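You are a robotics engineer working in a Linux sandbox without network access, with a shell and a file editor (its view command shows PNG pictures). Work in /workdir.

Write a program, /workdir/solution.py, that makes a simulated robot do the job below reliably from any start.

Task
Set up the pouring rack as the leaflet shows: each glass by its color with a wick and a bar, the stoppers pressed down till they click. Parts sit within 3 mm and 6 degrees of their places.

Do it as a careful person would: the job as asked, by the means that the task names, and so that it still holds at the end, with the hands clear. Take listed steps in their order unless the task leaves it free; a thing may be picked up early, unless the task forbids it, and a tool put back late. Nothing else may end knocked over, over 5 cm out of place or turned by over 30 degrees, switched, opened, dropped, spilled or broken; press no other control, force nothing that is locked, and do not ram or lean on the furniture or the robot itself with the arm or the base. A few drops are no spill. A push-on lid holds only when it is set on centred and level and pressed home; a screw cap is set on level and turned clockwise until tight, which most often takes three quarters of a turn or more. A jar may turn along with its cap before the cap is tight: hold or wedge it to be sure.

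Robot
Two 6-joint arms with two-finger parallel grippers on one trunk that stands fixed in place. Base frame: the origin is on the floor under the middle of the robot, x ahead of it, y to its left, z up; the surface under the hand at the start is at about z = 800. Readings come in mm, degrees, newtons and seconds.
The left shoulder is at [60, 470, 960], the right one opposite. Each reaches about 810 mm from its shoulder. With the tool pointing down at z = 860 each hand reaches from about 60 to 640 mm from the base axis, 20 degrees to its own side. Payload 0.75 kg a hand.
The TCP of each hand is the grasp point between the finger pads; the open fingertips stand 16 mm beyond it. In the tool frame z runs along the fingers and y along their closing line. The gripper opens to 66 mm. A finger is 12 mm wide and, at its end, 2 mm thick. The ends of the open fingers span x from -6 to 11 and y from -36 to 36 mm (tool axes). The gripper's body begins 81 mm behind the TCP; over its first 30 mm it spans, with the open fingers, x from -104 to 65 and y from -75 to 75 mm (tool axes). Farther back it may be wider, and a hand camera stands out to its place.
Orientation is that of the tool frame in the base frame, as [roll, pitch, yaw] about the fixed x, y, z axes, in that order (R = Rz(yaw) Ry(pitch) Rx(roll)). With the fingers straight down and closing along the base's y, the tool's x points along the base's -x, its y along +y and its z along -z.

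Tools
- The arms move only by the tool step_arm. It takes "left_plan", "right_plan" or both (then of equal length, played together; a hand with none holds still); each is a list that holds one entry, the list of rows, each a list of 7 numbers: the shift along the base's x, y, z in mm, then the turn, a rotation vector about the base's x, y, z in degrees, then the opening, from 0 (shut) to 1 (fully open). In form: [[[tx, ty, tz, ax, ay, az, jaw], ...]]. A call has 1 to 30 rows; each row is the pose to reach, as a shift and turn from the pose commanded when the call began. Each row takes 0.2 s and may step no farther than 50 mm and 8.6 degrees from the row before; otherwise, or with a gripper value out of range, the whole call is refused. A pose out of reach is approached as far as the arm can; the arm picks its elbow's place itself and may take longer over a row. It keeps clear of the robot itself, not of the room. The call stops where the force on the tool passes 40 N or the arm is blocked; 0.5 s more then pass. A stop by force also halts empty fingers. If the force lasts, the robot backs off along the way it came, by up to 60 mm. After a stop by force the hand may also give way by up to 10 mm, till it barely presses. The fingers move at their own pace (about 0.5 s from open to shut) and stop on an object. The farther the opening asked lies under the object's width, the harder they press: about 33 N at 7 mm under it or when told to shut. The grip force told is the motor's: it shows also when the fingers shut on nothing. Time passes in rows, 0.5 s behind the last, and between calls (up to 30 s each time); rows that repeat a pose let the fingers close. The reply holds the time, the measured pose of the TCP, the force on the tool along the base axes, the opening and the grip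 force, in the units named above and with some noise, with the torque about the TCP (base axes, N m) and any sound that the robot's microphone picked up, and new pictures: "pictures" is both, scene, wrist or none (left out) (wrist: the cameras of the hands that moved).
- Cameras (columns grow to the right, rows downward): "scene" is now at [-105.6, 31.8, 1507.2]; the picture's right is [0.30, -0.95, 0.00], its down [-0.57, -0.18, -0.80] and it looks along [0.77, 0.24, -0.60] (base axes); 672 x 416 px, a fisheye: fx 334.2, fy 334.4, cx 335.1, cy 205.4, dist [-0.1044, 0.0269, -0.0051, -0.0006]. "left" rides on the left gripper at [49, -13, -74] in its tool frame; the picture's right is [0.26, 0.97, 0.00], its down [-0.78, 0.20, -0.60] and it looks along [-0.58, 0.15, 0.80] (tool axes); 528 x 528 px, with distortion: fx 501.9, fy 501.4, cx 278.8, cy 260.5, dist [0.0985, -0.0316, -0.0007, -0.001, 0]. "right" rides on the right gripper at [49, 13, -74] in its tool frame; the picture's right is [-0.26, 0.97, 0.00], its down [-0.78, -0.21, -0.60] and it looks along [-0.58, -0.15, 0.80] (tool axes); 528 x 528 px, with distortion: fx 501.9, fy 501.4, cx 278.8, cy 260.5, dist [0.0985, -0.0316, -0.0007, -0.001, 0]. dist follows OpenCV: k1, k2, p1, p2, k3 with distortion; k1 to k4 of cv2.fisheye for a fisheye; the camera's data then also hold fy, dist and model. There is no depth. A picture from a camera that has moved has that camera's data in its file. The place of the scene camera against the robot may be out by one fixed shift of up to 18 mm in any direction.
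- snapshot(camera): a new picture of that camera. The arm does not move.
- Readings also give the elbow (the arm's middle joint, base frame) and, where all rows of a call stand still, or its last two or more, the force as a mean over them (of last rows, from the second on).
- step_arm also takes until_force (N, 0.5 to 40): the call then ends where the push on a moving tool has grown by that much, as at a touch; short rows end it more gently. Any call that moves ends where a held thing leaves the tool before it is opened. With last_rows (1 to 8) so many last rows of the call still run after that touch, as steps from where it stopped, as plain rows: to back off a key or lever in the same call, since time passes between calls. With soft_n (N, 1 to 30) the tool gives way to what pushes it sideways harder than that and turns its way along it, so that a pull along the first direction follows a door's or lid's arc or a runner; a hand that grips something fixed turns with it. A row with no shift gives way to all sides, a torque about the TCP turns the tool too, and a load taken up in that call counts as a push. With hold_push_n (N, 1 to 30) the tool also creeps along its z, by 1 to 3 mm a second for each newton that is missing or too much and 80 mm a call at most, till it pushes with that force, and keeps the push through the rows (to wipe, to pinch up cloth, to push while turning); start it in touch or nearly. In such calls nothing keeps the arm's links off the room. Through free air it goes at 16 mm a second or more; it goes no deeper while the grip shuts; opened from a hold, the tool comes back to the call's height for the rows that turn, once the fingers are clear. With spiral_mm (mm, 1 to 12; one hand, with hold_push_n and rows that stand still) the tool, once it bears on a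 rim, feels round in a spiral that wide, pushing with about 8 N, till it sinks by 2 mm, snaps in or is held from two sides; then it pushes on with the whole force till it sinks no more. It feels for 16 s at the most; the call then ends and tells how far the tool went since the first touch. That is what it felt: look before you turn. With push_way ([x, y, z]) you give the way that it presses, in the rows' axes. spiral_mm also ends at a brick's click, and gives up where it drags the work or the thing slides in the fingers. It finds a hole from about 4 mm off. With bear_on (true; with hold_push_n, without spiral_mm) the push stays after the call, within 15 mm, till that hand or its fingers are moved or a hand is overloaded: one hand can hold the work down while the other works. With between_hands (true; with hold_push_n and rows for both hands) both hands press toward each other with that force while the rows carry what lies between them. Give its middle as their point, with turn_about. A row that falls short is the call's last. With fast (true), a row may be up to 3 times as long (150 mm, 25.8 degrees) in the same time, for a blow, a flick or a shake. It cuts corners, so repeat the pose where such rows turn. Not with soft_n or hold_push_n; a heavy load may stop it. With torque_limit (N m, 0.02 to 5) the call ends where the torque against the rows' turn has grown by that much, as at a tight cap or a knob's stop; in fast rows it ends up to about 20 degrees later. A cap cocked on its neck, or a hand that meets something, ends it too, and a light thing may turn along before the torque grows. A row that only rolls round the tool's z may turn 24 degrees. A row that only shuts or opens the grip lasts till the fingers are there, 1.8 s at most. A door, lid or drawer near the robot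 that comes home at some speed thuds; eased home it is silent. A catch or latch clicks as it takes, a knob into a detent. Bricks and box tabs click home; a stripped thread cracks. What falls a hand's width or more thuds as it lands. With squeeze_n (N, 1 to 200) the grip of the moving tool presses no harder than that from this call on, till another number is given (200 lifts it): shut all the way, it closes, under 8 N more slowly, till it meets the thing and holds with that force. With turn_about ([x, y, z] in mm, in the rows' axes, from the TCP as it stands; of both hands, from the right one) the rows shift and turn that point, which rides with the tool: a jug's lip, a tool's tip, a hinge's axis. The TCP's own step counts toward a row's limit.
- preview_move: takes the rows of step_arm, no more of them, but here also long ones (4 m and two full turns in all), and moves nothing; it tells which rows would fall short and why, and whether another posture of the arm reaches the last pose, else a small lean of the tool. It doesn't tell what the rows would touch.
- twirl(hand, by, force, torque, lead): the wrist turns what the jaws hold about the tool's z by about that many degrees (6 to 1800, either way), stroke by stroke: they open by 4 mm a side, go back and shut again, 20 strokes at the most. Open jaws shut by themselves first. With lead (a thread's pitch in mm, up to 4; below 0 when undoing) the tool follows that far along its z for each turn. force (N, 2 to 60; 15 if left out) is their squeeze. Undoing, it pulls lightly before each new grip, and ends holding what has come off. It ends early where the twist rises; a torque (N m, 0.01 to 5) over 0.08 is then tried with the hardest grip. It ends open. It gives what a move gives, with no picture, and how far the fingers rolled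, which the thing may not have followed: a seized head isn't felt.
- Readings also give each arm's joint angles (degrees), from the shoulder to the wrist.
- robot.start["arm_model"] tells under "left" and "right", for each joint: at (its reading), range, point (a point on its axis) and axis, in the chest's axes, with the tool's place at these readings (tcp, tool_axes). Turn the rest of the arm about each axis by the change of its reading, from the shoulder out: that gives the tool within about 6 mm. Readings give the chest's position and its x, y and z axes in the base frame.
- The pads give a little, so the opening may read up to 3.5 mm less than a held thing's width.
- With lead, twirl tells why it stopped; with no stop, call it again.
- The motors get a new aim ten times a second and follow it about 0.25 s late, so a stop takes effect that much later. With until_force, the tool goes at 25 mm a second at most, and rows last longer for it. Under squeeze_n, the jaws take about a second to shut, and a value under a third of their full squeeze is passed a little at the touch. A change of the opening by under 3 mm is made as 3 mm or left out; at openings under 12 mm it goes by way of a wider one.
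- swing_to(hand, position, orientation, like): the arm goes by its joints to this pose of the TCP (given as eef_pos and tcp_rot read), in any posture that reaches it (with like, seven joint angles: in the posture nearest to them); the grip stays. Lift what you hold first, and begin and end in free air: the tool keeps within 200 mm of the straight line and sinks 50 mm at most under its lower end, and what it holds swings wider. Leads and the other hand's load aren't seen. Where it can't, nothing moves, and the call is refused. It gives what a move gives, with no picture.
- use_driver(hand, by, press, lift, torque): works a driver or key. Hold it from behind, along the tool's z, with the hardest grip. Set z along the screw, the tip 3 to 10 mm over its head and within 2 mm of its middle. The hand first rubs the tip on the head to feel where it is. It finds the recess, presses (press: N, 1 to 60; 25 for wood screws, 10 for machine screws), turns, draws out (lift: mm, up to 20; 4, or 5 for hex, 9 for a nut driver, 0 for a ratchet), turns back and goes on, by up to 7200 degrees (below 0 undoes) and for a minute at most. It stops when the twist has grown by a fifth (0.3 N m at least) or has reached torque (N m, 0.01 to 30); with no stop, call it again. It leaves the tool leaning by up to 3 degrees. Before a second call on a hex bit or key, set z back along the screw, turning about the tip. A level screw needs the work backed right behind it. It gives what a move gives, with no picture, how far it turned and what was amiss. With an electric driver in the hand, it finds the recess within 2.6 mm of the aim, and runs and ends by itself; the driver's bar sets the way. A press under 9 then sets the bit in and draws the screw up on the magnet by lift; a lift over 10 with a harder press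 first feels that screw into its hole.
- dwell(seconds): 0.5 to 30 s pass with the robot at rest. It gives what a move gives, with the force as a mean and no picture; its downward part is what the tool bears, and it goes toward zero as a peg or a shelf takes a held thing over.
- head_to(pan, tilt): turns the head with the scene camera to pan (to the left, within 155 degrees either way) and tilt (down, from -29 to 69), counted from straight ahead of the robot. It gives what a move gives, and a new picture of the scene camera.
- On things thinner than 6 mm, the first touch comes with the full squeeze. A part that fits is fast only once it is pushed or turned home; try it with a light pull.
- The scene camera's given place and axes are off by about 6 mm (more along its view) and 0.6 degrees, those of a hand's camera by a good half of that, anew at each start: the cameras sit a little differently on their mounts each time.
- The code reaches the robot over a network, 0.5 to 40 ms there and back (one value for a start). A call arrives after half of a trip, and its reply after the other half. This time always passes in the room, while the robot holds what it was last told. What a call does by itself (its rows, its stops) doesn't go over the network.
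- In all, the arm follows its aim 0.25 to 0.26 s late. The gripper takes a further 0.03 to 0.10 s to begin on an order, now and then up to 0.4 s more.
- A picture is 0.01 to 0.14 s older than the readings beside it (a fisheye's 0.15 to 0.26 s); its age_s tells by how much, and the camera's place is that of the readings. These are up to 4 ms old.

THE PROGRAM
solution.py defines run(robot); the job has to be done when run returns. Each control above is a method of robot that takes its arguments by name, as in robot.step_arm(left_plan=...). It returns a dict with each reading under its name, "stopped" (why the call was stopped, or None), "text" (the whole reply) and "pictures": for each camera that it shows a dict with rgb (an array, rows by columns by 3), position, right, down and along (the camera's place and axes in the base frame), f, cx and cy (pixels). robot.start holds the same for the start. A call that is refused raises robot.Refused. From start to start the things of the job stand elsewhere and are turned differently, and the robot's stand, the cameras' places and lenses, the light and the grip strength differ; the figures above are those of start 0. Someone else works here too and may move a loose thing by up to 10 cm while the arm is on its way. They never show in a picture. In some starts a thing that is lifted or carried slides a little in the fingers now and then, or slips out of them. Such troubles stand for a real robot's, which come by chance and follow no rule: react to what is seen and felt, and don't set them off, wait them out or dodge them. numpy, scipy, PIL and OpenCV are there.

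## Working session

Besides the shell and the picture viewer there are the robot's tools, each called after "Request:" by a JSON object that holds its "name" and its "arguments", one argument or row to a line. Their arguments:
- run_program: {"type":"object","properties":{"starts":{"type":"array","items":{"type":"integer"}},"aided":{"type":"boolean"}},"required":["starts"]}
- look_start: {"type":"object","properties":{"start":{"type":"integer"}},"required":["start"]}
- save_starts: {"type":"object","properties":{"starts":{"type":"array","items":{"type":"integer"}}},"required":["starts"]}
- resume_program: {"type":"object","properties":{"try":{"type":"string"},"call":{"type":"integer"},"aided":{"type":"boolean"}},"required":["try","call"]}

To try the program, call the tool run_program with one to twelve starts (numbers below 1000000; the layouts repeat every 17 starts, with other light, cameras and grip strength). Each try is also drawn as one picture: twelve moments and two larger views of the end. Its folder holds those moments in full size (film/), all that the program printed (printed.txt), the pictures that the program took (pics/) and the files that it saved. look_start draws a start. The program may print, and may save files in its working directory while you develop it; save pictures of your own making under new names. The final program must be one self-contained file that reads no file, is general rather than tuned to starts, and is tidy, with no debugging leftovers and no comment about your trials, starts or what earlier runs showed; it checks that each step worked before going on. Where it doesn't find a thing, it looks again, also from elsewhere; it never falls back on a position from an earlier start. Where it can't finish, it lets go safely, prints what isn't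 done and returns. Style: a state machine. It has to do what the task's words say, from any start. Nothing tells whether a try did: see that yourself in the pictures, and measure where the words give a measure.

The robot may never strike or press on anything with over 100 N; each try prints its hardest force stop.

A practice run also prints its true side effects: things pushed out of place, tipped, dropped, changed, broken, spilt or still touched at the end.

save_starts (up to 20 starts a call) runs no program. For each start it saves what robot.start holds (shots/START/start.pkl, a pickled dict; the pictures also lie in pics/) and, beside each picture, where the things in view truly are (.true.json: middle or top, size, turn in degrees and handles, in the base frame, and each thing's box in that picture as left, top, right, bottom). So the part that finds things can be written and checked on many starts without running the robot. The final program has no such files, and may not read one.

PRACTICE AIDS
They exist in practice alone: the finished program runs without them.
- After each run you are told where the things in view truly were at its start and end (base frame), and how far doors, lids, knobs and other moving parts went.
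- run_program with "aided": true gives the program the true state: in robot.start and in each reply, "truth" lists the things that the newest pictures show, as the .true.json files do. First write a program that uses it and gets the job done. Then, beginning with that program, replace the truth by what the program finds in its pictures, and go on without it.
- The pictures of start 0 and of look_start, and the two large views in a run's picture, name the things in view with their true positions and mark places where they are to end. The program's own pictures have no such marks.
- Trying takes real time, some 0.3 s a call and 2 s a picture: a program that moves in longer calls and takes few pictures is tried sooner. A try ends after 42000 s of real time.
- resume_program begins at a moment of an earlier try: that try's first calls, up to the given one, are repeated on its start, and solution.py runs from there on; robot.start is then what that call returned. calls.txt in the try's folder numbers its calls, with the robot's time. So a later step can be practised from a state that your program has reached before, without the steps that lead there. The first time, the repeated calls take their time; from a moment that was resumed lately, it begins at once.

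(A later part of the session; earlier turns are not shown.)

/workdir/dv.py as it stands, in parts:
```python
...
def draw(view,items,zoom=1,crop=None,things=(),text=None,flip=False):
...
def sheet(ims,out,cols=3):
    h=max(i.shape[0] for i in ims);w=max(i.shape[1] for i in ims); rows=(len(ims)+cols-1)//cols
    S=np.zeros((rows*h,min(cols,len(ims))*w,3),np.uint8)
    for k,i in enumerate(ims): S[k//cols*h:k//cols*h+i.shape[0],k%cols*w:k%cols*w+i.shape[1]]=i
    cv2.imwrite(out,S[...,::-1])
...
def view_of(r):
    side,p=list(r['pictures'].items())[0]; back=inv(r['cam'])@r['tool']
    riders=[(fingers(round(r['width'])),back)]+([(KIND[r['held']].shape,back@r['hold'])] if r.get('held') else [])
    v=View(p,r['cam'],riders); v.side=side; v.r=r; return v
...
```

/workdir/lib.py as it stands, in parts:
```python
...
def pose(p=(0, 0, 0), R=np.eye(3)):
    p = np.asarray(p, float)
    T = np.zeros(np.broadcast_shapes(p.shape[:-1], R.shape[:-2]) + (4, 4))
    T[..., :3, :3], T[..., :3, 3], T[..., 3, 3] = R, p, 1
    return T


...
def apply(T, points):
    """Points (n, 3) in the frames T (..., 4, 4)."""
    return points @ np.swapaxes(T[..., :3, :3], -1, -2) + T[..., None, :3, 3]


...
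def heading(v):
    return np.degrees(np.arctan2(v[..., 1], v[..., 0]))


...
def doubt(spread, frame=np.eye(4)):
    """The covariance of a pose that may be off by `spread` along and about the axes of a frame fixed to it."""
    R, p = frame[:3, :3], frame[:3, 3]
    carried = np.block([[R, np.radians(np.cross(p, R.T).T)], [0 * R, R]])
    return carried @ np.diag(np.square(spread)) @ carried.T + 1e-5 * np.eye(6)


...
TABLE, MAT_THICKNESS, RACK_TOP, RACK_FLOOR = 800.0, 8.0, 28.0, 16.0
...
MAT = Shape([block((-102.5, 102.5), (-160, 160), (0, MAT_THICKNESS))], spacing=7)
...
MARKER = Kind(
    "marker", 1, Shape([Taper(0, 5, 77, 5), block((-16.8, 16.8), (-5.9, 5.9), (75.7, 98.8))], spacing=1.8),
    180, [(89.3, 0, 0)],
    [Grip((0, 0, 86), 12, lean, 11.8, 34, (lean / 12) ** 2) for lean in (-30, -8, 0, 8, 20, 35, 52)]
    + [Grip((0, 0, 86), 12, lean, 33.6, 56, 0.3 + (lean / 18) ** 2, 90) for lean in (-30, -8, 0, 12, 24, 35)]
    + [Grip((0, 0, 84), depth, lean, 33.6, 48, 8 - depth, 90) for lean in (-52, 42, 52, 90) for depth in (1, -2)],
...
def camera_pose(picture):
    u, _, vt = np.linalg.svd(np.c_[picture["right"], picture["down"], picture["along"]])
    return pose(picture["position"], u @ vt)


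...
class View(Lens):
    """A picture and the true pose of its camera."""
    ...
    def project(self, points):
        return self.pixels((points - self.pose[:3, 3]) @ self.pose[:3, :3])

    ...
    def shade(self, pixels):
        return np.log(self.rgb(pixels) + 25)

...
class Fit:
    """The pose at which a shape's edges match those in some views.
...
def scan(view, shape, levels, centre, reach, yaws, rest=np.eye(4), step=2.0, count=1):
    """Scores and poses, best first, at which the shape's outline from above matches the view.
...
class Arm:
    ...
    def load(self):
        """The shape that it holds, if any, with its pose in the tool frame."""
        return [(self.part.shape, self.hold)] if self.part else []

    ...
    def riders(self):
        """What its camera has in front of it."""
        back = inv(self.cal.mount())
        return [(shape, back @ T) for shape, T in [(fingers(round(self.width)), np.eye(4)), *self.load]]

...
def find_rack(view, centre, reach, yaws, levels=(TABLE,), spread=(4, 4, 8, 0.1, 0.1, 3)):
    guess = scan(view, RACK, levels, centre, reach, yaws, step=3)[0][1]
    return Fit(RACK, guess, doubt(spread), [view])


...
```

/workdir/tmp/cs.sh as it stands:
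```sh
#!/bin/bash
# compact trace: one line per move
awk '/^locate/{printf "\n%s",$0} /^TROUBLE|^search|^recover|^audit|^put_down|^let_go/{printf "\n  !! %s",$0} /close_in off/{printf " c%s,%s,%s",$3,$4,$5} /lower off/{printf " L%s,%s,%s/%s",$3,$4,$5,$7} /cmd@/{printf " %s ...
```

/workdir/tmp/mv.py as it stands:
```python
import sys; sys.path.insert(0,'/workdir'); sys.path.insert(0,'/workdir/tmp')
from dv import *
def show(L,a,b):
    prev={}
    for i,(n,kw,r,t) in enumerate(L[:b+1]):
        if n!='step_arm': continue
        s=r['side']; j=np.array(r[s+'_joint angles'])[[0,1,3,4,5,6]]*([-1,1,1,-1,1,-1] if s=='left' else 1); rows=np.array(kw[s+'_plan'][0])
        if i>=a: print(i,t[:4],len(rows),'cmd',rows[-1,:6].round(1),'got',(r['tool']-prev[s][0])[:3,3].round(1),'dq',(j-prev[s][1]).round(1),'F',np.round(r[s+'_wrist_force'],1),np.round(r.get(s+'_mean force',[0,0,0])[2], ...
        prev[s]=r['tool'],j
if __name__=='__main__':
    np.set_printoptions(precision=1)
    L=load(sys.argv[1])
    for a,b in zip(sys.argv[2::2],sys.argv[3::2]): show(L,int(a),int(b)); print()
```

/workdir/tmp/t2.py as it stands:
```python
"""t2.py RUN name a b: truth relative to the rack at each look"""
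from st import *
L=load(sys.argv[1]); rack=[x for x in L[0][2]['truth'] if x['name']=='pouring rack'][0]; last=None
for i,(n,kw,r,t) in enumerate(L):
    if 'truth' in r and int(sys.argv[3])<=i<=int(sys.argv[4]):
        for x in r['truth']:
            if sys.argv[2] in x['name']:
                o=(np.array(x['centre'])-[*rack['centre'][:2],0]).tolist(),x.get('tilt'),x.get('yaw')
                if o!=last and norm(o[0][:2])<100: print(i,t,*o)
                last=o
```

```bash
cd /workdir/tmp; export OMP_NUM_THREADS=1 OPENBLAS_NUM_THREADS=1; cat v.py; grep -n "hold@\(8[4-9]\|9\|10\)" ../runs/025_start39/trace.txt | awk -F: '{print $2}' | tr -s ' ' | paste - - | cut -c1-150; python3 - <<'E'
from st import *
ims=[]
for run,ii in (('025_start39',(867,920,987,997,1015,1033)),('025_start49',(897,914))):
    L=load(run)
    for i in ii:
        r=L[i][2]; v=view_of(r); v.riders=v.riders[:1]; T=r['tool']@r['hold']
        ims.append(draw(v,[(MARKER.shape,T)],1,(v.project(apply(T,np.array([[0,0,55.]])))[0],170),text=f'{run[-2:]} {i}'))
sheet(ims,'a.png',4)
E
```

```text
"""v.py RUN a b [cols] [size]: the looks between calls a..b with the held part and fits drawn"""
import sys; sys.path.insert(0,'/workdir')
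from dv import *
L=load(sys.argv[1]); idx=[]
for tok in sys.argv[2].split(','):
    a,*b=tok.split('-'); idx+=range(int(a),int(b[0] if b else a)+1)
cols=int(sys.argv[3]) if len(sys.argv)>3 else 4; size=int(sys.argv[4]) if len(sys.argv)>4 else 380
ims=[]
for i in idx:
    n,kw,r,t=L[i]
    if 'cam' not in r: continue
    v=view_of(r); items=[]
    if r.get('held'): v.riders=v.riders[:1]; items.append((KIND[r['held']].shape,r['tool']@r['hold']))
    for name,T,m in r.get('fits',[])[-3:]:
        if name=='rack': items.append((RACK,T))
        if name in KIND and name!=r.get('held'): items.append((KIND[name].shape,T))
    if len(sys.argv)>5 and sys.argv[5]=='rack' and all(s is not RACK for s,_ in items): items.append((RACK,[T for x in L[:i+1] for nm,T,m in x[2].get('fits',[]) if nm=='rack'][-1])); v=view_of(r); v.riders=v.riders[:1]
    if len(sys.argv)>5 and sys.argv[5]=='raw': items=[]
    im=cv2.resize(draw(v,items),(size,size),interpolation=cv2.INTER_AREA); cv2.putText(im,f'{i} {t} w{r["width"]}',(4,14),0,.45,(255,255,0),1,cv2.LINE_AA); ims.append(im)
sheet(ims,'/workdir/tmp/a.png',cols=cols)
 hold@848 [0.2 0.1 1.8 0.0 1.1 -0.1] w 10.8 SLIDE	 hold@850 [0.2 0.1 1.8 -0.0 1.2 -0.1] w 10.8 
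 hold@852 [0.1 0.1 1.9 0.0 0.9 -0.1] w 10.8 	 hold@858 [0.2 0.1 1.8 -0.0 1.1 -0.2] w 10.8 
 hold@863 [-0.5 0.1 1.6 0.0 1.3 -0.1] w 10.8 	 hold@868 [0.1 0.1 1.9 -0.0 1.0 -0.2] w 10.8 
 hold@918 [-0.8 0.1 -0.9 -0.5 0.9 -0.0] w 32.8 	 hold@920 [-0.8 0.1 -0.9 -0.5 0.9 -0.1] w 32.8 
 hold@922 [-0.9 0.2 -0.8 -0.6 0.7 -0.1] w 32.8 	 hold@928 [-0.9 0.1 -0.8 -0.6 0.7 -0.1] w 32.8 
 hold@933 [-0.9 0.1 -0.8 -0.5 0.8 -0.0] w 32.8 	 hold@938 [-0.9 0.1 -0.8 -0.5 0.6 -0.0] w 32.8 
 hold@987 [-0.0 -0.0 -0.9 -0.1 1.5 0.2] w 32.8 	 hold@989 [-0.1 -0.0 -0.9 -0.0 1.5 0.2] w 32.8 
 hold@991 [-1.1 -0.0 -0.9 -0.0 -3.6 0.2] w 32.8 SLIDE	 hold@997 [-1.1 -0.0 -0.9 -0.0 -3.6 0.2] w 32.8 
 hold@1003 [2.3 -0.1 -3.2 -0.1 -2.2 0.6] w 32.8 SLIDE	 hold@1005 [2.4 -0.0 -3.3 -0.0 -2.2 0.7] w 32.8 
 hold@1007 [2.4 -0.0 -3.4 -0.1 -2.2 0.8] w 32.8 	 hold@1009 [2.4 0.0 -3.3 -0.0 -2.2 0.7] w 32.8 
 hold@1015 [2.3 -0.0 -3.3 -0.1 -2.2 0.7] w 32.8 	 hold@1021 [1.0 -0.0 -5.6 -0.1 -3.8 0.6] w 32.8 SLIDE
 hold@1023 [1.0 -0.0 -5.7 -0.0 -3.8 0.6] w 32.8 	 hold@1025 [1.0 -0.0 -5.7 -0.0 -3.8 0.6] w 32.8 
 hold@1027 [0.9 -0.0 -5.6 -0.0 -3.8 0.6] w 32.8 	 hold@1033 [0.9 -0.0 -5.6 -0.0 -3.8 0.6] w 32.8 
 hold@1039 [0.9 -0.0 -5.6 -0.0 -3.8 0.6] w 31.7 	 hold@1041 [0.9 -0.0 -5.6 -0.0 -3.8 0.6] w 31.7 
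 hold@1043 [0.9 -0.0 -5.6 -0.0 -3.8 0.6] w 31.7 	 hold@1045 [0.9 -0.0 -5.6 -0.0 -3.8 0.6] w 31.7 
 hold@1051 [0.9 -0.0 -5.6 -0.0 -3.8 0.6] w 31.7 	Traceback (most recent call last):
  File "<stdin>", line 6, in <module>
  File "/workdir/dv.py", line 46, in view_of
    side,p=list(r['pictures'].items())[0]; back=inv(r['cam'])@r['tool']
           ~~~~~~~~~~~~~~~~~~~~~~~~~~~^^^
IndexError: list index out of range
```

View /workdir/tmp/a.png

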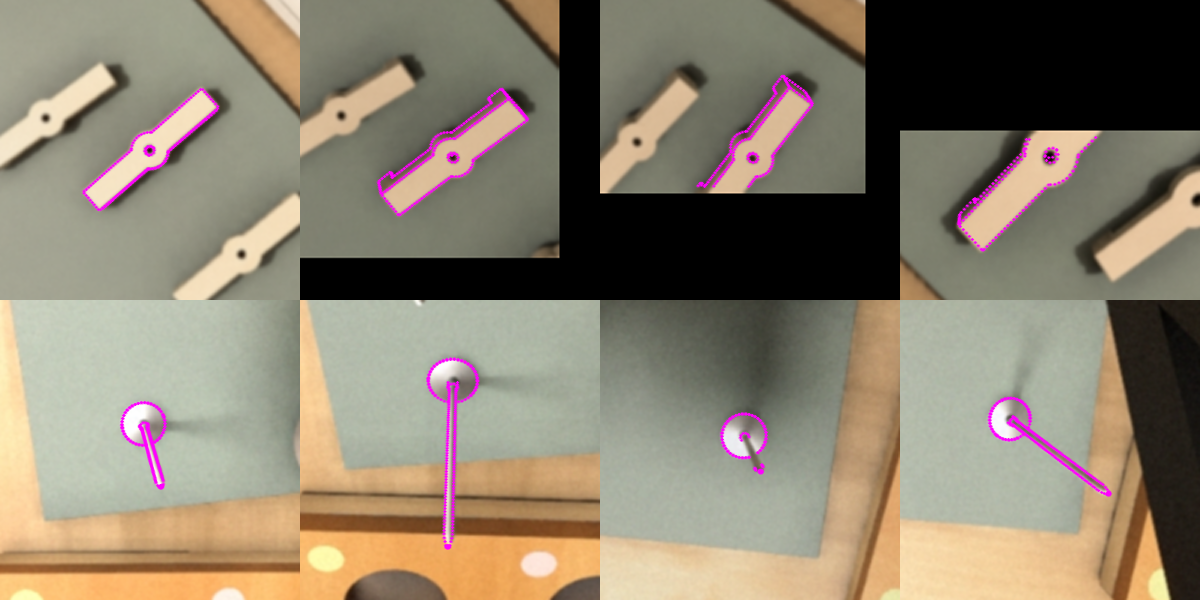

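```bash
cd /workdir/tmp; export OMP_NUM_THREADS=1 OPENBLAS_NUM_THREADS=1; grep "hold@\(87\|88\|89\|9\)" ../runs/025_start49/trace.txt | tr -s ' ' | paste - - | cut -c1-150; python3 - <<'E'
from st import *
ims=[]
for run,ii in (('025_start39',(868,989,991,997,1015,1051)),('025_start49',(897,914))):
    L=load(run)
    for i in ii:
        r=L[i][2]; v=view_of(r); v.riders=v.riders[:1]; T=r['tool']@r['hold']
        ims.append(draw(v,[(MARKER.shape,T)],1,(v.project(apply(T,np.array([[0,0,55.]])))[0],170),text=f'{run[-2:]} {i}'))
sheet(ims,'a.png',4)
E
```

```text
 hold@871 [-0.8 0.1 -0.0 0.4 0.2 0.2] w 10.7 	 hold@874 [-0.9 0.1 -0.2 0.4 0.2 0.2] w 10.7 
 hold@876 [-1.2 0.1 2.2 0.5 -0.1 0.2] w 10.7 SLIDE	 hold@882 [-0.8 -0.0 0.2 1.0 1.4 0.4] w 10.7 SLIDE
 hold@887 [-0.8 -0.0 0.1 1.1 1.5 0.5] w 10.7 	 hold@892 [-1.0 -0.1 0.3 1.0 2.3 0.6] w 10.7 
 hold@897 [-1.0 -0.1 0.3 1.0 2.5 0.5] w 10.7 	 hold@902 [-0.0 0.0 -2.9 0.8 -1.8 0.4] w 10.7 SLIDE
 hold@904 [-0.0 0.1 -2.9 1.2 -1.7 0.7] w 10.7 	 hold@906 [-0.1 0.1 -2.8 1.3 -1.8 0.6] w 10.7 
 hold@908 [-0.0 0.1 -2.9 0.8 -1.8 0.6] w 10.7 	 hold@914 [0.0 0.1 -3.0 0.8 -1.8 0.3] w 10.7 
 hold@920 [3.1 0.1 0.0 0.2 -4.4 0.2] w 10.7 SLIDE	
```

View /workdir/tmp/a.png

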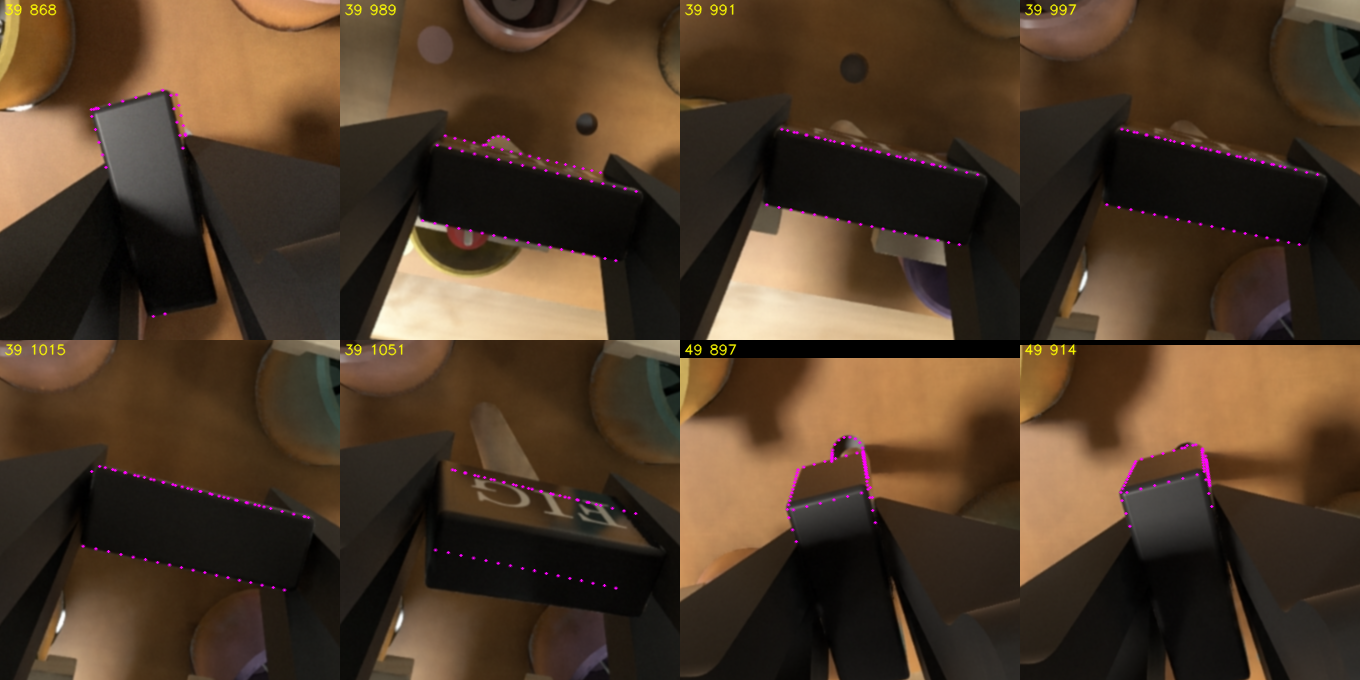

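```bash
cd /workdir/tmp; export OMP_NUM_THREADS=1 OPENBLAS_NUM_THREADS=1; bash cs.sh ../runs/025_start45 | sed -n '6,16p' | cut -c1-200; grep "hold@" ../runs/025_start45/trace.txt | sed -n '20,50p' | tr -s ' ' | paste - - | cut -c1-150; echo; bash cs.sh ../runs/025_start46 | grep -A12 "pink wick" | head -16| cut -c1-200
```

```text
@271 pink wick left lean -15 to wick c-0.4,-1.2,0.3 c-0.0,-0.4,-1.0 L-1.4,0.8,-1.6/3.1 V0.88/0.87:0.6,-0.7,-0.6,-0.5,-0.3,0.0
@308 yellow wick left lean 0 to wick c-0.3,0.2,-0.4 c1.2,-2.3,-0.4 c-0.5,1.3,0.3 L-0.9,1.6,-2.7/3.7 V0.82/0.68:0.5,-1.4,-0.3,-0.1,0.3,0.0
@351 teal wick left lean 0 to 350.  90. 800. c0.4,0.5,-0.2 c-0.3,2.1,-4.9 L0.6,1.7,-8.8/0.0
  !! TROUBLE seat 375 the teal wick stops 9 mm above its place
  !! recover@375 c0.0,1.9,-5.1 L0.7,1.6,-9.0/0.0
  !! TROUBLE seat 385 the teal wick stops 9 mm above its place
  !! recover@385 c-0.8,0.0,-5.1 L-0.2,-0.3,-9.0/0.0
  !! TROUBLE seat 394 the teal wick stops 9 mm above its place
  !! recover@394 c-1.1,-0.5,-5.2 L-0.7,-0.7,-9.1/0.0
  !! TROUBLE seat 403 the teal wick stops 9 mm above its place
  !! recover@403
 hold@289 [-1.4 -0.0 -0.2 0.0 0.3 -0.0] w 1.4 	 hold@291 [-1.4 -0.0 -0.2 0.0 0.3 -0.0] w 1.4 
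 hold@297 [-1.4 -0.0 -0.2 -0.2 0.2 0.1] w 1.4 	 hold@323 [0.2 -0.0 -0.3 -0.1 0.1 -0.0] w 1.4 
 hold@327 [0.3 0.0 -0.3 -0.0 0.2 0.0] w 1.4 	 hold@329 [0.3 0.0 -0.3 -0.1 0.1 0.0] w 1.4 
 hold@335 [0.3 0.0 -0.1 0.1 0.5 -0.0] w 1.4 	 hold@340 [0.3 0.0 -0.1 0.1 0.5 -0.0] w 1.4 
 hold@367 [-0.6 0.0 -1.2 -0.0 0.2 -0.0] w 1.3 	 hold@373 [-0.5 0.1 -1.2 0.6 0.1 0.0] w 1.3 
 hold@375 [-0.5 0.1 -1.2 0.5 0.0 0.0] w 1.3 	 hold@377 [-0.6 0.0 -1.2 -0.0 0.1 -0.0] w 1.3 
 hold@382 [-0.5 0.1 -1.2 0.4 0.0 0.0] w 1.3 	 hold@385 [-0.6 0.1 -1.2 -0.1 -0.2 -0.0] w 1.3 
 hold@387 [-0.6 0.0 -1.2 -0.1 -0.1 -0.0] w 1.3 	 hold@392 [-0.5 0.1 -1.2 0.4 -0.2 0.0] w 1.4 
 hold@394 [-0.5 0.1 -1.2 0.2 -0.2 -0.0] w 1.4 	 hold@396 [-0.6 0.0 -1.2 -0.0 -0.2 -0.0] w 1.4 
 hold@401 [-0.6 0.1 -1.2 0.3 -0.2 -0.0] w 1.4 	 hold@403 [-0.6 0.1 -1.2 0.2 -0.2 -0.0] w 1.4 
 hold@409 [-0.5 0.1 -1.2 0.5 -0.2 0.0] w 1.4 	 hold@411 [-0.5 0.1 -1.2 0.3 -0.3 -0.0] w 1.4 
 hold@417 [-0.5 0.1 -1.2 0.6 -0.6 0.0] w 1.4 	 hold@419 [-0.5 0.1 -1.2 0.3 -0.6 -0.0] w 1.4 
 hold@425 [-0.6 0.0 -1.2 0.7 -0.4 0.0] w 1.4 	 hold@427 [-0.5 0.1 -1.2 0.6 -0.5 0.0] w 1.4 
 hold@470 [0.8 0.0 -1.2 0.1 0.4 0.0] w 1.4 	 hold@475 [0.9 0.1 -1.2 -0.3 0.4 0.0] w 1.4 
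 hold@478 [0.9 0.1 -1.2 -0.4 0.4 0.0] w 1.4 	 hold@480 [1.5 0.0 0.8 -0.0 -0.3 0.0] w 1.4 SLIDE
 hold@485 [1.5 0.1 0.8 -0.7 -0.5 0.0] w 1.6 	

@262 pink wick left lean 24 to wick c0.1,-0.1,0.1 c0.0,-0.3,0.4 L-1.7,1.0,-3.5/3.0
  !! TROUBLE seat 293 the pink wick stops 4 mm above its place
  !! recover@293 c-0.8,0.9,0.5 L-2.3,2.2,-3.7/3.3
  !! TROUBLE seat 308 the pink wick stops 4 mm above its place
  !! recover@308 c-0.3,-0.7,0.6 c-0.9,0.3,-1.3 L-2.7,0.4,-3.4/3.6
  !! TROUBLE seat 330 the pink wick stops 4 mm above its place
  !! recover@330 c-1.7,2.9,-0.4 c2.0,-2.6,-1.6 c0.6,0.3,-1.0 L-3.4,3.0,-4.6/7.7
  !! TROUBLE seat 356 the pink wick stops 4 mm above its place
  !! recover@356
  !! put_down@357 c0.3,-0.7,-0.1 L-0.8,-0.0,-4.0/4.2
@370 pink wick left lean -30 to wick c-0.3,-0.3,0.2 c1.6,-1.7,-0.6 c-0.8,3.9,-1.5 c2.3,-1.9,-0.1 c-0.6,0.6,-0.5 L-2.8,2.4,-4.3/4.5
  !! TROUBLE seat 415 the pink wick stops 4 mm above its place
  !! recover@415 c-0.1,0.2,0.3 L-1.3,0.7,-3.0/3.6 V0.79/0.79:-0.6,-0.3,-0.1,-0.5,-0.7,-0.0
@438 teal wick left lean 0 to 360. 110. 808. c0.9,0.9,0.6 c-0.0,0.6,-0.9 L0.1,0.0,-0.1/3.1
@464 teal wick right lean -30 to wick c0.7,-0.7,2.4 c-0.6,1.9,1.6 c0.8,-0.2,1.3 c-0.2,2.4,1.2 c-0.1,-0.7,-1.4 L0.3,-0.6,-0.7/1.1 V0.84/0.79:-0.1,-0.2,-0.9,-0.3,0.5,0.0
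@512 yellow wick left lean 12 to wick c0.7,0.2,0.1 c1.3,0.8,0.2 c0.2,0.1,0.3 L-1.1,1.1,-2.2/4.4 V0.88/0.87:-0.3,-0.7,-0.2,0.1,-0.3,0.0
```

```bash
cd /workdir/tmp; export OMP_NUM_THREADS=1 OPENBLAS_NUM_THREADS=1; python3 t2.py 025_start46 "votive wick" 284 309; python3 mv.py 025_start46 284 293 300 308; python3 - <<'E'
from st import *
for run in ('025_start45','024_start28'):
    L=load(run)
    for tag in ('overview','survey'):
        B=[r['bench'] for n,kw,r,t in L if t==tag and 'bench' in r][-1]
        print(run,tag,[(m[:3,3].round(1),heading(m[:3,0]).round(1)) for m in [B['rack'],*B['mats']]])
E
```

```text
284 insert [44.0, 49.0, 887.0] 0 141.0
285 insert [44.0, 48.0, 878.0] 0 141.0
286 insert [44.0, 49.0, 873.0] 0 141.0
287 insert [45.0, 50.0, 872.0] 0 141.0
288 insert [45.0, 50.0, 872.0] 0 141.0
289 insert [46.0, 50.0, 872.0] 0 140.0
290 seat [46.0, 50.0, 872.0] 1 140.0
291 seat [46.0, 50.0, 872.0] 1 137.0
292 seat [47.0, 49.0, 872.0] 1 137.0
293 seat [47.0, 49.0, 872.0] 1 137.0
294 recover [47.0, 50.0, 921.0] 0 137.0
295 recover [47.0, 50.0, 921.0] 0 137.0
296 carry [1.0, 7.0, 967.0] 0 137.0
297 carry [1.0, 7.0, 967.0] 0 137.0
298 carry [24.0, 89.0, 961.0] 0 136.0
299 carry [24.0, 89.0, 961.0] 0 136.0
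300 insert [48.0, 56.0, 901.0] 0 137.0
301 insert [44.0, 47.0, 883.0] 0 137.0
302 insert [45.0, 48.0, 878.0] 0 137.0
303 insert [46.0, 50.0, 872.0] 0 135.0
304 insert [46.0, 49.0, 872.0] 0 135.0
305 insert [46.0, 49.0, 872.0] 0 135.0
306 insert [47.0, 49.0, 872.0] 1 135.0
307 seat [47.0, 49.0, 872.0] 1 135.0
308 seat [47.0, 49.0, 872.0] 1 135.0
309 recover [46.0, 50.0, 921.0] 1 135.0
284 inse 5 cmd [ -3.4  -2.3 -30.2   0.9   1.1   0. ] got [ -4.5  -3.3 -12.2] dq [-0.5  0.1  2.2  0.3 -2.1 -1.2] F [ 1.4 -0.1  2.4] 1.8 z 936.0  
285 inse 4 cmd [ 1.8  1.6 -9.6  0.   0.   0. ] got [ 0.3 -1.  -8.5] dq [ 0.   0.4  1.  -0.1 -1.4 -0.1] F [ 0.9 -1.   1.8] 1.8 z 927.5  
286 inse 3 cmd [ 1.3  1.8 -4.3  0.   0.   0. ] got [-0.1  1.3 -4.9] dq [ 0.1  0.   0.8  0.  -0.8  0. ] F [ 0.8 -0.3  2.4] 1.3 z 922.5  
287 inse 3 cmd [ 1.6  0.8 -1.7  0.   0.   0. ] got [ 1.5  1.2 -2. ] dq [ 0.2  0.   0.4  0.  -0.5  0. ] F [-0.2 -1.3  4.5] 2.7 z 920.5  
289 inse 3 cmd [-0.3 -0.5 -3.6  0.   0.   0. ] got [ 1.2 -0.8 -0.1] dq [ 0.   0.   0.1  0.  -0.7  0. ] F [ 1.  -1.9  6.1] 5.7 z 920.4  
290 seat 4 cmd [-1.2  1.3 -6.4  0.6  0.6  0. ] got [ 0.4 -0.2 -0.1] dq [-0.1 -0.1  0.5  0.6 -0.5 -0.2] F [ 2.7 -3.7 10.5] 10.3 z 920.3  
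291 seat 4 cmd [ 2.5 -2.6 13.9 -1.3 -1.2 -0.1] got [-0.  -0.2  0. ] dq [ 0.   0.  -0.1  0.   0.   0. ] F [ 2.7 -3.7  5. ] 5.0 z 920.3  
292 seat 4 cmd [ 1.  -1.   5.2 -0.5 -0.5 -0. ] got [0.3 0.  0.4] dq [ 0.2  0.  -0.1 -0.4  0.   0.3] F [ 1.8 -2.1  1.8] 0.5 z 920.7  

300 inse 12 cmd [ 22.5 -41.1 -67.9   1.1   0.4   0.4] got [ 24.1 -33.2 -60. ] dq [-0.6 11.3 -7.9  1.2 -3.  -1.7] F [ 2.8 -2.1  1.5] 1.4 z 949.6  
301 inse 5 cmd [ -3.2  -6.2 -22.1   0.2   0.4  -0.1] got [ -4.3  -9.4 -17.4] dq [-1.   1.8  0.   0.5 -1.3 -1.5] F [0.9 0.2 1.1] 1.1 z 932.2  
302 inse 3 cmd [ 2.5  3.  -6.2  0.   0.   0. ] got [ 1.3  1.2 -5.1] dq [ 0.3  0.   1.1  0.  -1.2  0. ] F [-0.5 -0.3  1.1] 1.6 z 927.1  
303 inse 3 cmd [ 0.8  1.5 -4.2  0.   0.   0. ] got [ 0.8  1.3 -7. ] dq [ 0.1  0.   1.3  0.  -1.6  0. ] F [ 2.7 -4.   4.3] 2.0 z 920.0  
304 inse 3 cmd [0.1 0.1 0.  0.  0.  0. ] got [ 0.3 -0.1  0. ] dq [ 0.1  0.   0.1  0.  -0.1  0. ] F [ 2.2 -1.9  3.8] 3.4 z 920.0  
306 inse 3 cmd [-0.5  0.4 -3.2  0.   0.   0. ] got [ 1.  -0.9  0.1] dq [ 0.   0.   0.1  0.2 -0.6  0. ] F [ 2.2 -5.   7.2] 6.7 z 920.1  
307 seat 4 cmd [ 1.7 -1.8  9.2 -0.8 -0.8 -0. ] got [-0.1  0.4 -0. ] dq [0.  0.  0.  0.  0.2 0. ] F [ 0.2 -0.4  0. ] 1.1 z 920.1  

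025_start45 overview [(array([403.2, -48.1, 800. ]), np.float64(-3.1)), (array([425.2, 287.7, 800. ]), np.float64(4.1)), (array([ 437.4, -334.5,  800. ]), np.float64(-1.7))]
025_start45 survey [(array([403.2, -48.1, 800. ]), np.float64(-3.1)), (array([426. , 279.4, 798.7]), np.float64(3.9)), (array([ 436. , -333.7,  798.3]), np.float64(-1.8))]
024_start28 overview [(array([389.1, -34.4, 800. ]), np.float64(-2.7)), (array([410.5, 247.2, 800. ]), np.float64(3.4)), (array([ 424.5, -322.3,  800. ]), np.float64(-1.3))]
024_start28 survey [(array([389.1, -34.4, 800. ]), np.float64(-2.7)), (array([413.2, 249.6, 799.1]), np.float64(4.1)), (array([ 423.9, -319.7,  799.5]), np.float64(-1.5))]
```

```bash
cd /workdir/tmp; export OMP_NUM_THREADS=1 OPENBLAS_NUM_THREADS=1; cat > m1.py <<'E'
from st import *
import glob,os,lib
np.set_printoptions(precision=1)
def truth(L):
    T={}
    for n,kw,r,t in L:
        for x in r.get('truth',[]):
            if x['name'] in('glass board','bar board','pouring rack'): T.setdefault(x['name'],x)
    return T
runs=[os.path.basename(d) for d in sorted(glob.glob('../runs/02[1-5]_start*')) if os.path.exists(d+'/log.pkl')]
if __name__=='__main__':
  for run in runs:
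    L=load(run); T=truth(L); o=run
    for tag in ('overview','survey'):
        B=[r['bench'] for n,kw,r,t in L if t==tag and 'bench' in r][-1]; sh=B['rack'][:2,3]-T['pouring rack']['centre'][:2]
        for m,k in zip(B['mats'],('glass board','bar board')):
            o+=' '+(str((m[:2,3]-sh-T[k]['centre'][:2]).round()) if k in T else '?')
        o+=' |'
    print(o)
  L=load('025_start45'); i=[i for i,x in enumerate(L) if x[0]=='head_to'][-1]; p=L[i][2]['pictures']['scene']; v=View(p,camera_pose(p))
  B=L[i][2]['bench']; cv2.imwrite('a.png',draw(v,[(MAT,m) for m in B['mats']],2)[...,::-1])
E
python3 m1.py
```

```text
021_start19 [3. 1.] [-4.  4.] | [ 2. -0.] [-2. -0.] |
021_start20 [-1.  2.] [-1.  2.] | [-1. -0.] [-0. -0.] |
021_start22 [-0. -0.] [0. 2.] | [-1. -1.] [0. 1.] |
021_start24 [1. 1.] [-2.  4.] | [1. 1.] [-2. -1.] |
021_start25 [1. 3.] [-4.  2.] | [2. 1.] [-3. -0.] |
021_start26 [-1. -0.] [1. 2.] | [-0.  0.] [1. 0.] |
021_start27 [ 1. -0.] [-3.  2.] | [ 2. -0.] [-2.  0.] |
021_start28 [-2.  0.] [-0. -0.] | [-0.  1.] [ 1. -0.] |
021_start29 [-3.  0.] [3. 0.] | [-3. -0.] [3. 0.] |
021_start31 [-3. -0.] [-0.  1.] | [-2.  0.] [1. 0.] |
021_start32 [-3. -1.] [ 3. -0.] | [-3. -1.] [2. 0.] |
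021_start33 [4. 2.] [-4.  4.] | [1. 0.] [-1.  1.] |
022_start25 [1. 0.] [-5.  3.] | [1. 1.] [-2.  0.] |
022_start47 [ 2. -2.] [-4. -0.] | [ 3. -0.] [-4. -0.] |
023_start22 [-0. -0.] [0. 2.] | [-2. -1.] [1. 1.] |
023_start26 [-1. -0.] [1. 2.] | [-1. -0.] [1. 0.] |
023_start28 [-3.  0.] [-0. -0.] | [-1.  1.] [0. 2.] |
023_start29 [-3. -1.] [3. 0.] | [-2. -0.] [2. 0.] |
023_start33 [4. 1.] [-4.  5.] | [1. 0.] [-2.  1.] |
023_start34 [ 1. -1.] [-2.  2.] | [-1. -0.] [-0.  1.] |
023_start35 [0. 1.] [-0. -1.] | [2. 1.] [-1.  1.] |
023_start38 [-8. -0.] [ 3. -1.] | [-3. -0.] [3. 1.] |
023_start40 [-2.  1.] [ 1. -3.] | [-1.  1.] [-0. -1.] |
023_start41 [1. 1.] [-2.  0.] | [ 1. -0.] [-1. -1.] |
023_start47 [ 3. -1.] [-4. -0.] | [3. 0.] [-4. -0.] |
023_start48 [-3. -2.] [3. 1.] | [-3.  1.] [1. 1.] |
024_start28 [-3. -1.] [ 0. -1.] | [0. 1.] [-0.  2.] |
025_start36 [-3. -1.] [-2.  0.] | [ 2. -0.] [-2. -0.] |
025_start37 [-6. -1.] [0. 0.] | [-1. -0.] [-1.  0.] |
025_start39 [ 4. -1.] [-5.  1.] | [ 2. -0.] [-3. -0.] |
025_start42 [-1.  0.] [-2.  0.] | [0. 1.] [-2.  1.] |
025_start43 [-2.  1.] [2. 0.] | [-2.  0.] [2. 1.] |
025_start44 [-2. -2.] [ 2. -0.] | [-3. -1.] [2. 0.] |
025_start45 [-2. 53.] [-1.  1.] | [-1. 45.] [-2.  1.] |
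025_start46 [-6. -1.] [ 1. -2.] | [-1.  0.] [0. 0.] |
025_start49 [2. 0.] [-1. -0.] | [1. 0.] [-1.  0.] |
025_start50 [-4. -1.] [ 1. -1.] | [-1.  0.] [1. 1.] |
025_start51 [-1. -3.] [-0. -0.] | [-2. -0.] [1. 1.] |
025_start52 [-1.  0.] [ 1. -0.] | [-0.  1.] [0. 1.] |
```

View /workdir/tmp/a.png

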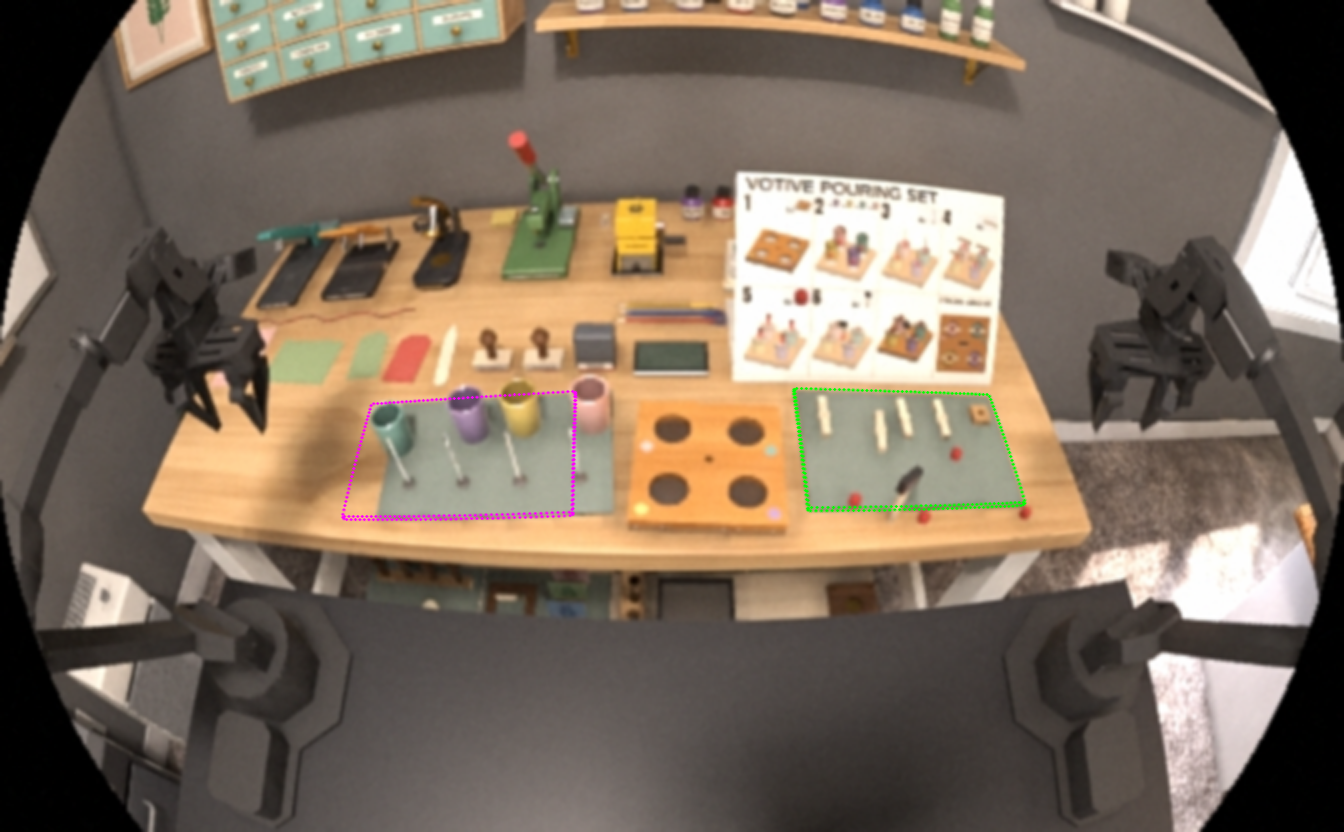

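```bash
cd /workdir/tmp; export OMP_NUM_THREADS=1 OPENBLAS_NUM_THREADS=1; cat > m2.py <<'E'
from m1 import *
def rough(view,centre):
    ground = np.moveaxis(np.mgrid[-280:281:5, -340:341:5, 0:1], 0, -1)[:, :, 0] + [*centre, TABLE]
    red, green, _ = np.moveaxis(view.shade(view.project(ground)), -1, 0)
    share = cv2.blur(np.clip(green - red, -0.1, 0.1), (64, 41))[20:-20, 32:-32]
    return ground[20:-20, 32:-32][np.unravel_index(share.argmax(), share.shape)]
for run in runs:
    L=load(run); T=truth(L); o=run
    i=[i for i,x in enumerate(L) if x[0]=='head_to'][-1]; p=L[i][2]['pictures']['scene']; v=View(p,camera_pose(p))
    rack = find_rack(v, (400, -40), 240, range(0, 360, 4)); v.pose[2, 3] += TABLE - rack.pose[2, 3]; sh=rack.pose[:2,3]-T['pouring rack']['centre'][:2]
    for side,k in ((1,'glass board'),(-1,'bar board')):
        c=rough(v,rack.pose[:2,3]+[0,side*300]); tr=sh+T[k]['centre'][:2]
        s,g=scan(v,MAT,[TABLE],c,70,range(-20,21,2),step=3)[0]; f=Fit(MAT,g,doubt([4,4,.1,.1,.1,2]),[v])
        o+=f' rough{(c[:2]-tr).round()} wide{(f.pose[:2,3]-tr).round()} {s:.2f} {f.matched:.2f} |'
    print(o)
E
python3 m2.py
```

```text
021_start19 rough[ 0. 10.] wide[3. 1.] 0.44 0.75 | rough[2. 1.] wide[-4.  4.] 0.64 0.90 |
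021_start20 rough[1. 8.] wide[-1.  2.] 0.42 0.74 | rough[4. 0.] wide[-1.  2.] 0.61 0.83 |
021_start22 rough[2. 7.] wide[-0. -0.] 0.48 0.74 | rough[6. 1.] wide[0. 2.] 0.72 0.95 |
021_start24 rough[0. 7.] wide[1. 1.] 0.40 0.79 | rough[ 0. -1.] wide[-2.  4.] 0.54 0.80 |
021_start25 rough[ 3. 12.] wide[ 2. -0.] 0.54 0.75 | rough[-3.  0.] wide[-4.  2.] 0.66 0.88 |
021_start26 rough[2. 4.] wide[-1. -0.] 0.53 0.85 | rough[4. 2.] wide[1. 2.] 0.65 0.84 |
021_start27 rough[3. 5.] wide[ 1. -0.] 0.45 0.79 | rough[-1.  2.] wide[-3.  2.] 0.60 0.91 |
021_start28 rough[-4. 12.] wide[-3.  0.] 0.40 0.68 | rough[ 5. -3.] wide[-0. -0.] 0.51 0.88 |
021_start29 rough[-4.  6.] wide[-3.  0.] 0.46 0.83 | rough[ 8. -2.] wide[3. 0.] 0.66 0.93 |
021_start31 rough[-3.  7.] wide[-3. -0.] 0.55 0.79 | rough[7. 1.] wide[-0.  1.] 0.73 0.91 |
021_start32 rough[3. 8.] wide[-3. -1.] 0.59 0.88 | rough[5. 0.] wide[ 3. -0.] 0.71 0.93 |
021_start33 rough[6. 7.] wide[4. 2.] 0.41 0.79 | rough[0. 0.] wide[-4.  4.] 0.50 0.89 |
022_start25 rough[ 3. 12.] wide[1. 0.] 0.54 0.75 | rough[-3.  0.] wide[-5.  3.] 0.67 0.90 |
022_start47 rough[4. 4.] wide[ 2. -2.] 0.52 0.75 | rough[ 0. -3.] wide[-4. -0.] 0.62 0.89 |
023_start22 rough[2. 7.] wide[-0. -0.] 0.48 0.74 | rough[6. 1.] wide[0. 2.] 0.72 0.95 |
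023_start26 rough[2. 4.] wide[-1. -0.] 0.53 0.84 | rough[4. 2.] wide[1. 2.] 0.65 0.85 |
023_start28 rough[-4. 12.] wide[-3.  0.] 0.40 0.68 | rough[ 5. -3.] wide[-0. -0.] 0.51 0.88 |
023_start29 rough[-4.  6.] wide[-3. -1.] 0.45 0.81 | rough[ 8. -2.] wide[3. 0.] 0.61 0.89 |
023_start33 rough[6. 7.] wide[4. 1.] 0.41 0.79 | rough[0. 5.] wide[-4.  5.] 0.51 0.88 |
023_start34 rough[4. 7.] wide[ 1. -1.] 0.48 0.85 | rough[2. 0.] wide[-2.  2.] 0.70 0.86 |
023_start35 rough[3. 5.] wide[0. 1.] 0.50 0.89 | rough[ 6. -1.] wide[-0. -1.] 0.54 0.81 |
023_start38 rough[-2.  3.] wide[-8. -0.] 0.44 0.58 | rough[5. 0.] wide[ 3. -1.] 0.52 0.81 |
023_start40 rough[1. 6.] wide[-2.  1.] 0.52 0.88 | rough[ 3. -3.] wide[ 1. -3.] 0.62 0.78 |
023_start41 rough[0. 7.] wide[1. 1.] 0.56 0.86 | rough[ 5. -1.] wide[-2.  0.] 0.73 0.79 |
023_start47 rough[4. 4.] wide[ 3. -1.] 0.55 0.77 | rough[ 0. -3.] wide[-4. -0.] 0.60 0.86 |
023_start48 rough[-3.  2.] wide[-3. -2.] 0.48 0.82 | rough[7. 1.] wide[3. 1.] 0.65 0.90 |
024_start28 rough[-4. 12.] wide[-3. -1.] 0.40 0.72 | rough[ 5. -3.] wide[ 0. -1.] 0.51 0.86 |
025_start36 rough[0. 5.] wide[-3. -1.] 0.42 0.63 | rough[2. 1.] wide[-2.  0.] 0.59 0.87 |
025_start37 rough[1. 8.] wide[-6. -1.] 0.45 0.68 | rough[4. 0.] wide[0. 0.] 0.66 0.93 |
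025_start39 rough[7. 7.] wide[ 4. -1.] 0.47 0.74 | rough[1. 0.] wide[-5.  1.] 0.69 0.89 |
025_start42 rough[ 3. 12.] wide[-1.  0.] 0.52 0.82 | rough[2. 0.] wide[-2.  0.] 0.64 0.89 |
025_start43 rough[2. 9.] wide[-2.  1.] 0.54 0.89 | rough[ 9. -3.] wide[2. 0.] 0.67 0.96 |
025_start44 rough[-2.  5.] wide[-2. -2.] 0.56 0.87 | rough[ 4. -3.] wide[ 2. -0.] 0.69 0.94 |
025_start45 rough[ 1. 37.] wide[-1.  0.] 0.47 0.72 | rough[5. 2.] wide[-1.  1.] 0.63 0.88 |
025_start46 rough[-4.  1.] wide[-6. -1.] 0.44 0.66 | rough[ 8. -2.] wide[ 1. -2.] 0.64 0.93 |
025_start49 rough[3. 9.] wide[2. 0.] 0.53 0.87 | rough[5. 0.] wide[-1. -0.] 0.62 0.88 |
025_start50 rough[1. 2.] wide[-4. -1.] 0.48 0.71 | rough[5. 0.] wide[ 1. -1.] 0.57 0.90 |
025_start51 rough[4. 2.] wide[-47.  -3.] 0.47 0.56 | rough[7. 0.] wide[-0. -0.] 0.66 0.88 |
025_start52 rough[3. 5.] wide[-1.  0.] 0.53 0.82 | rough[ 6. -1.] wide[ 1. -0.] 0.59 0.89 |
```

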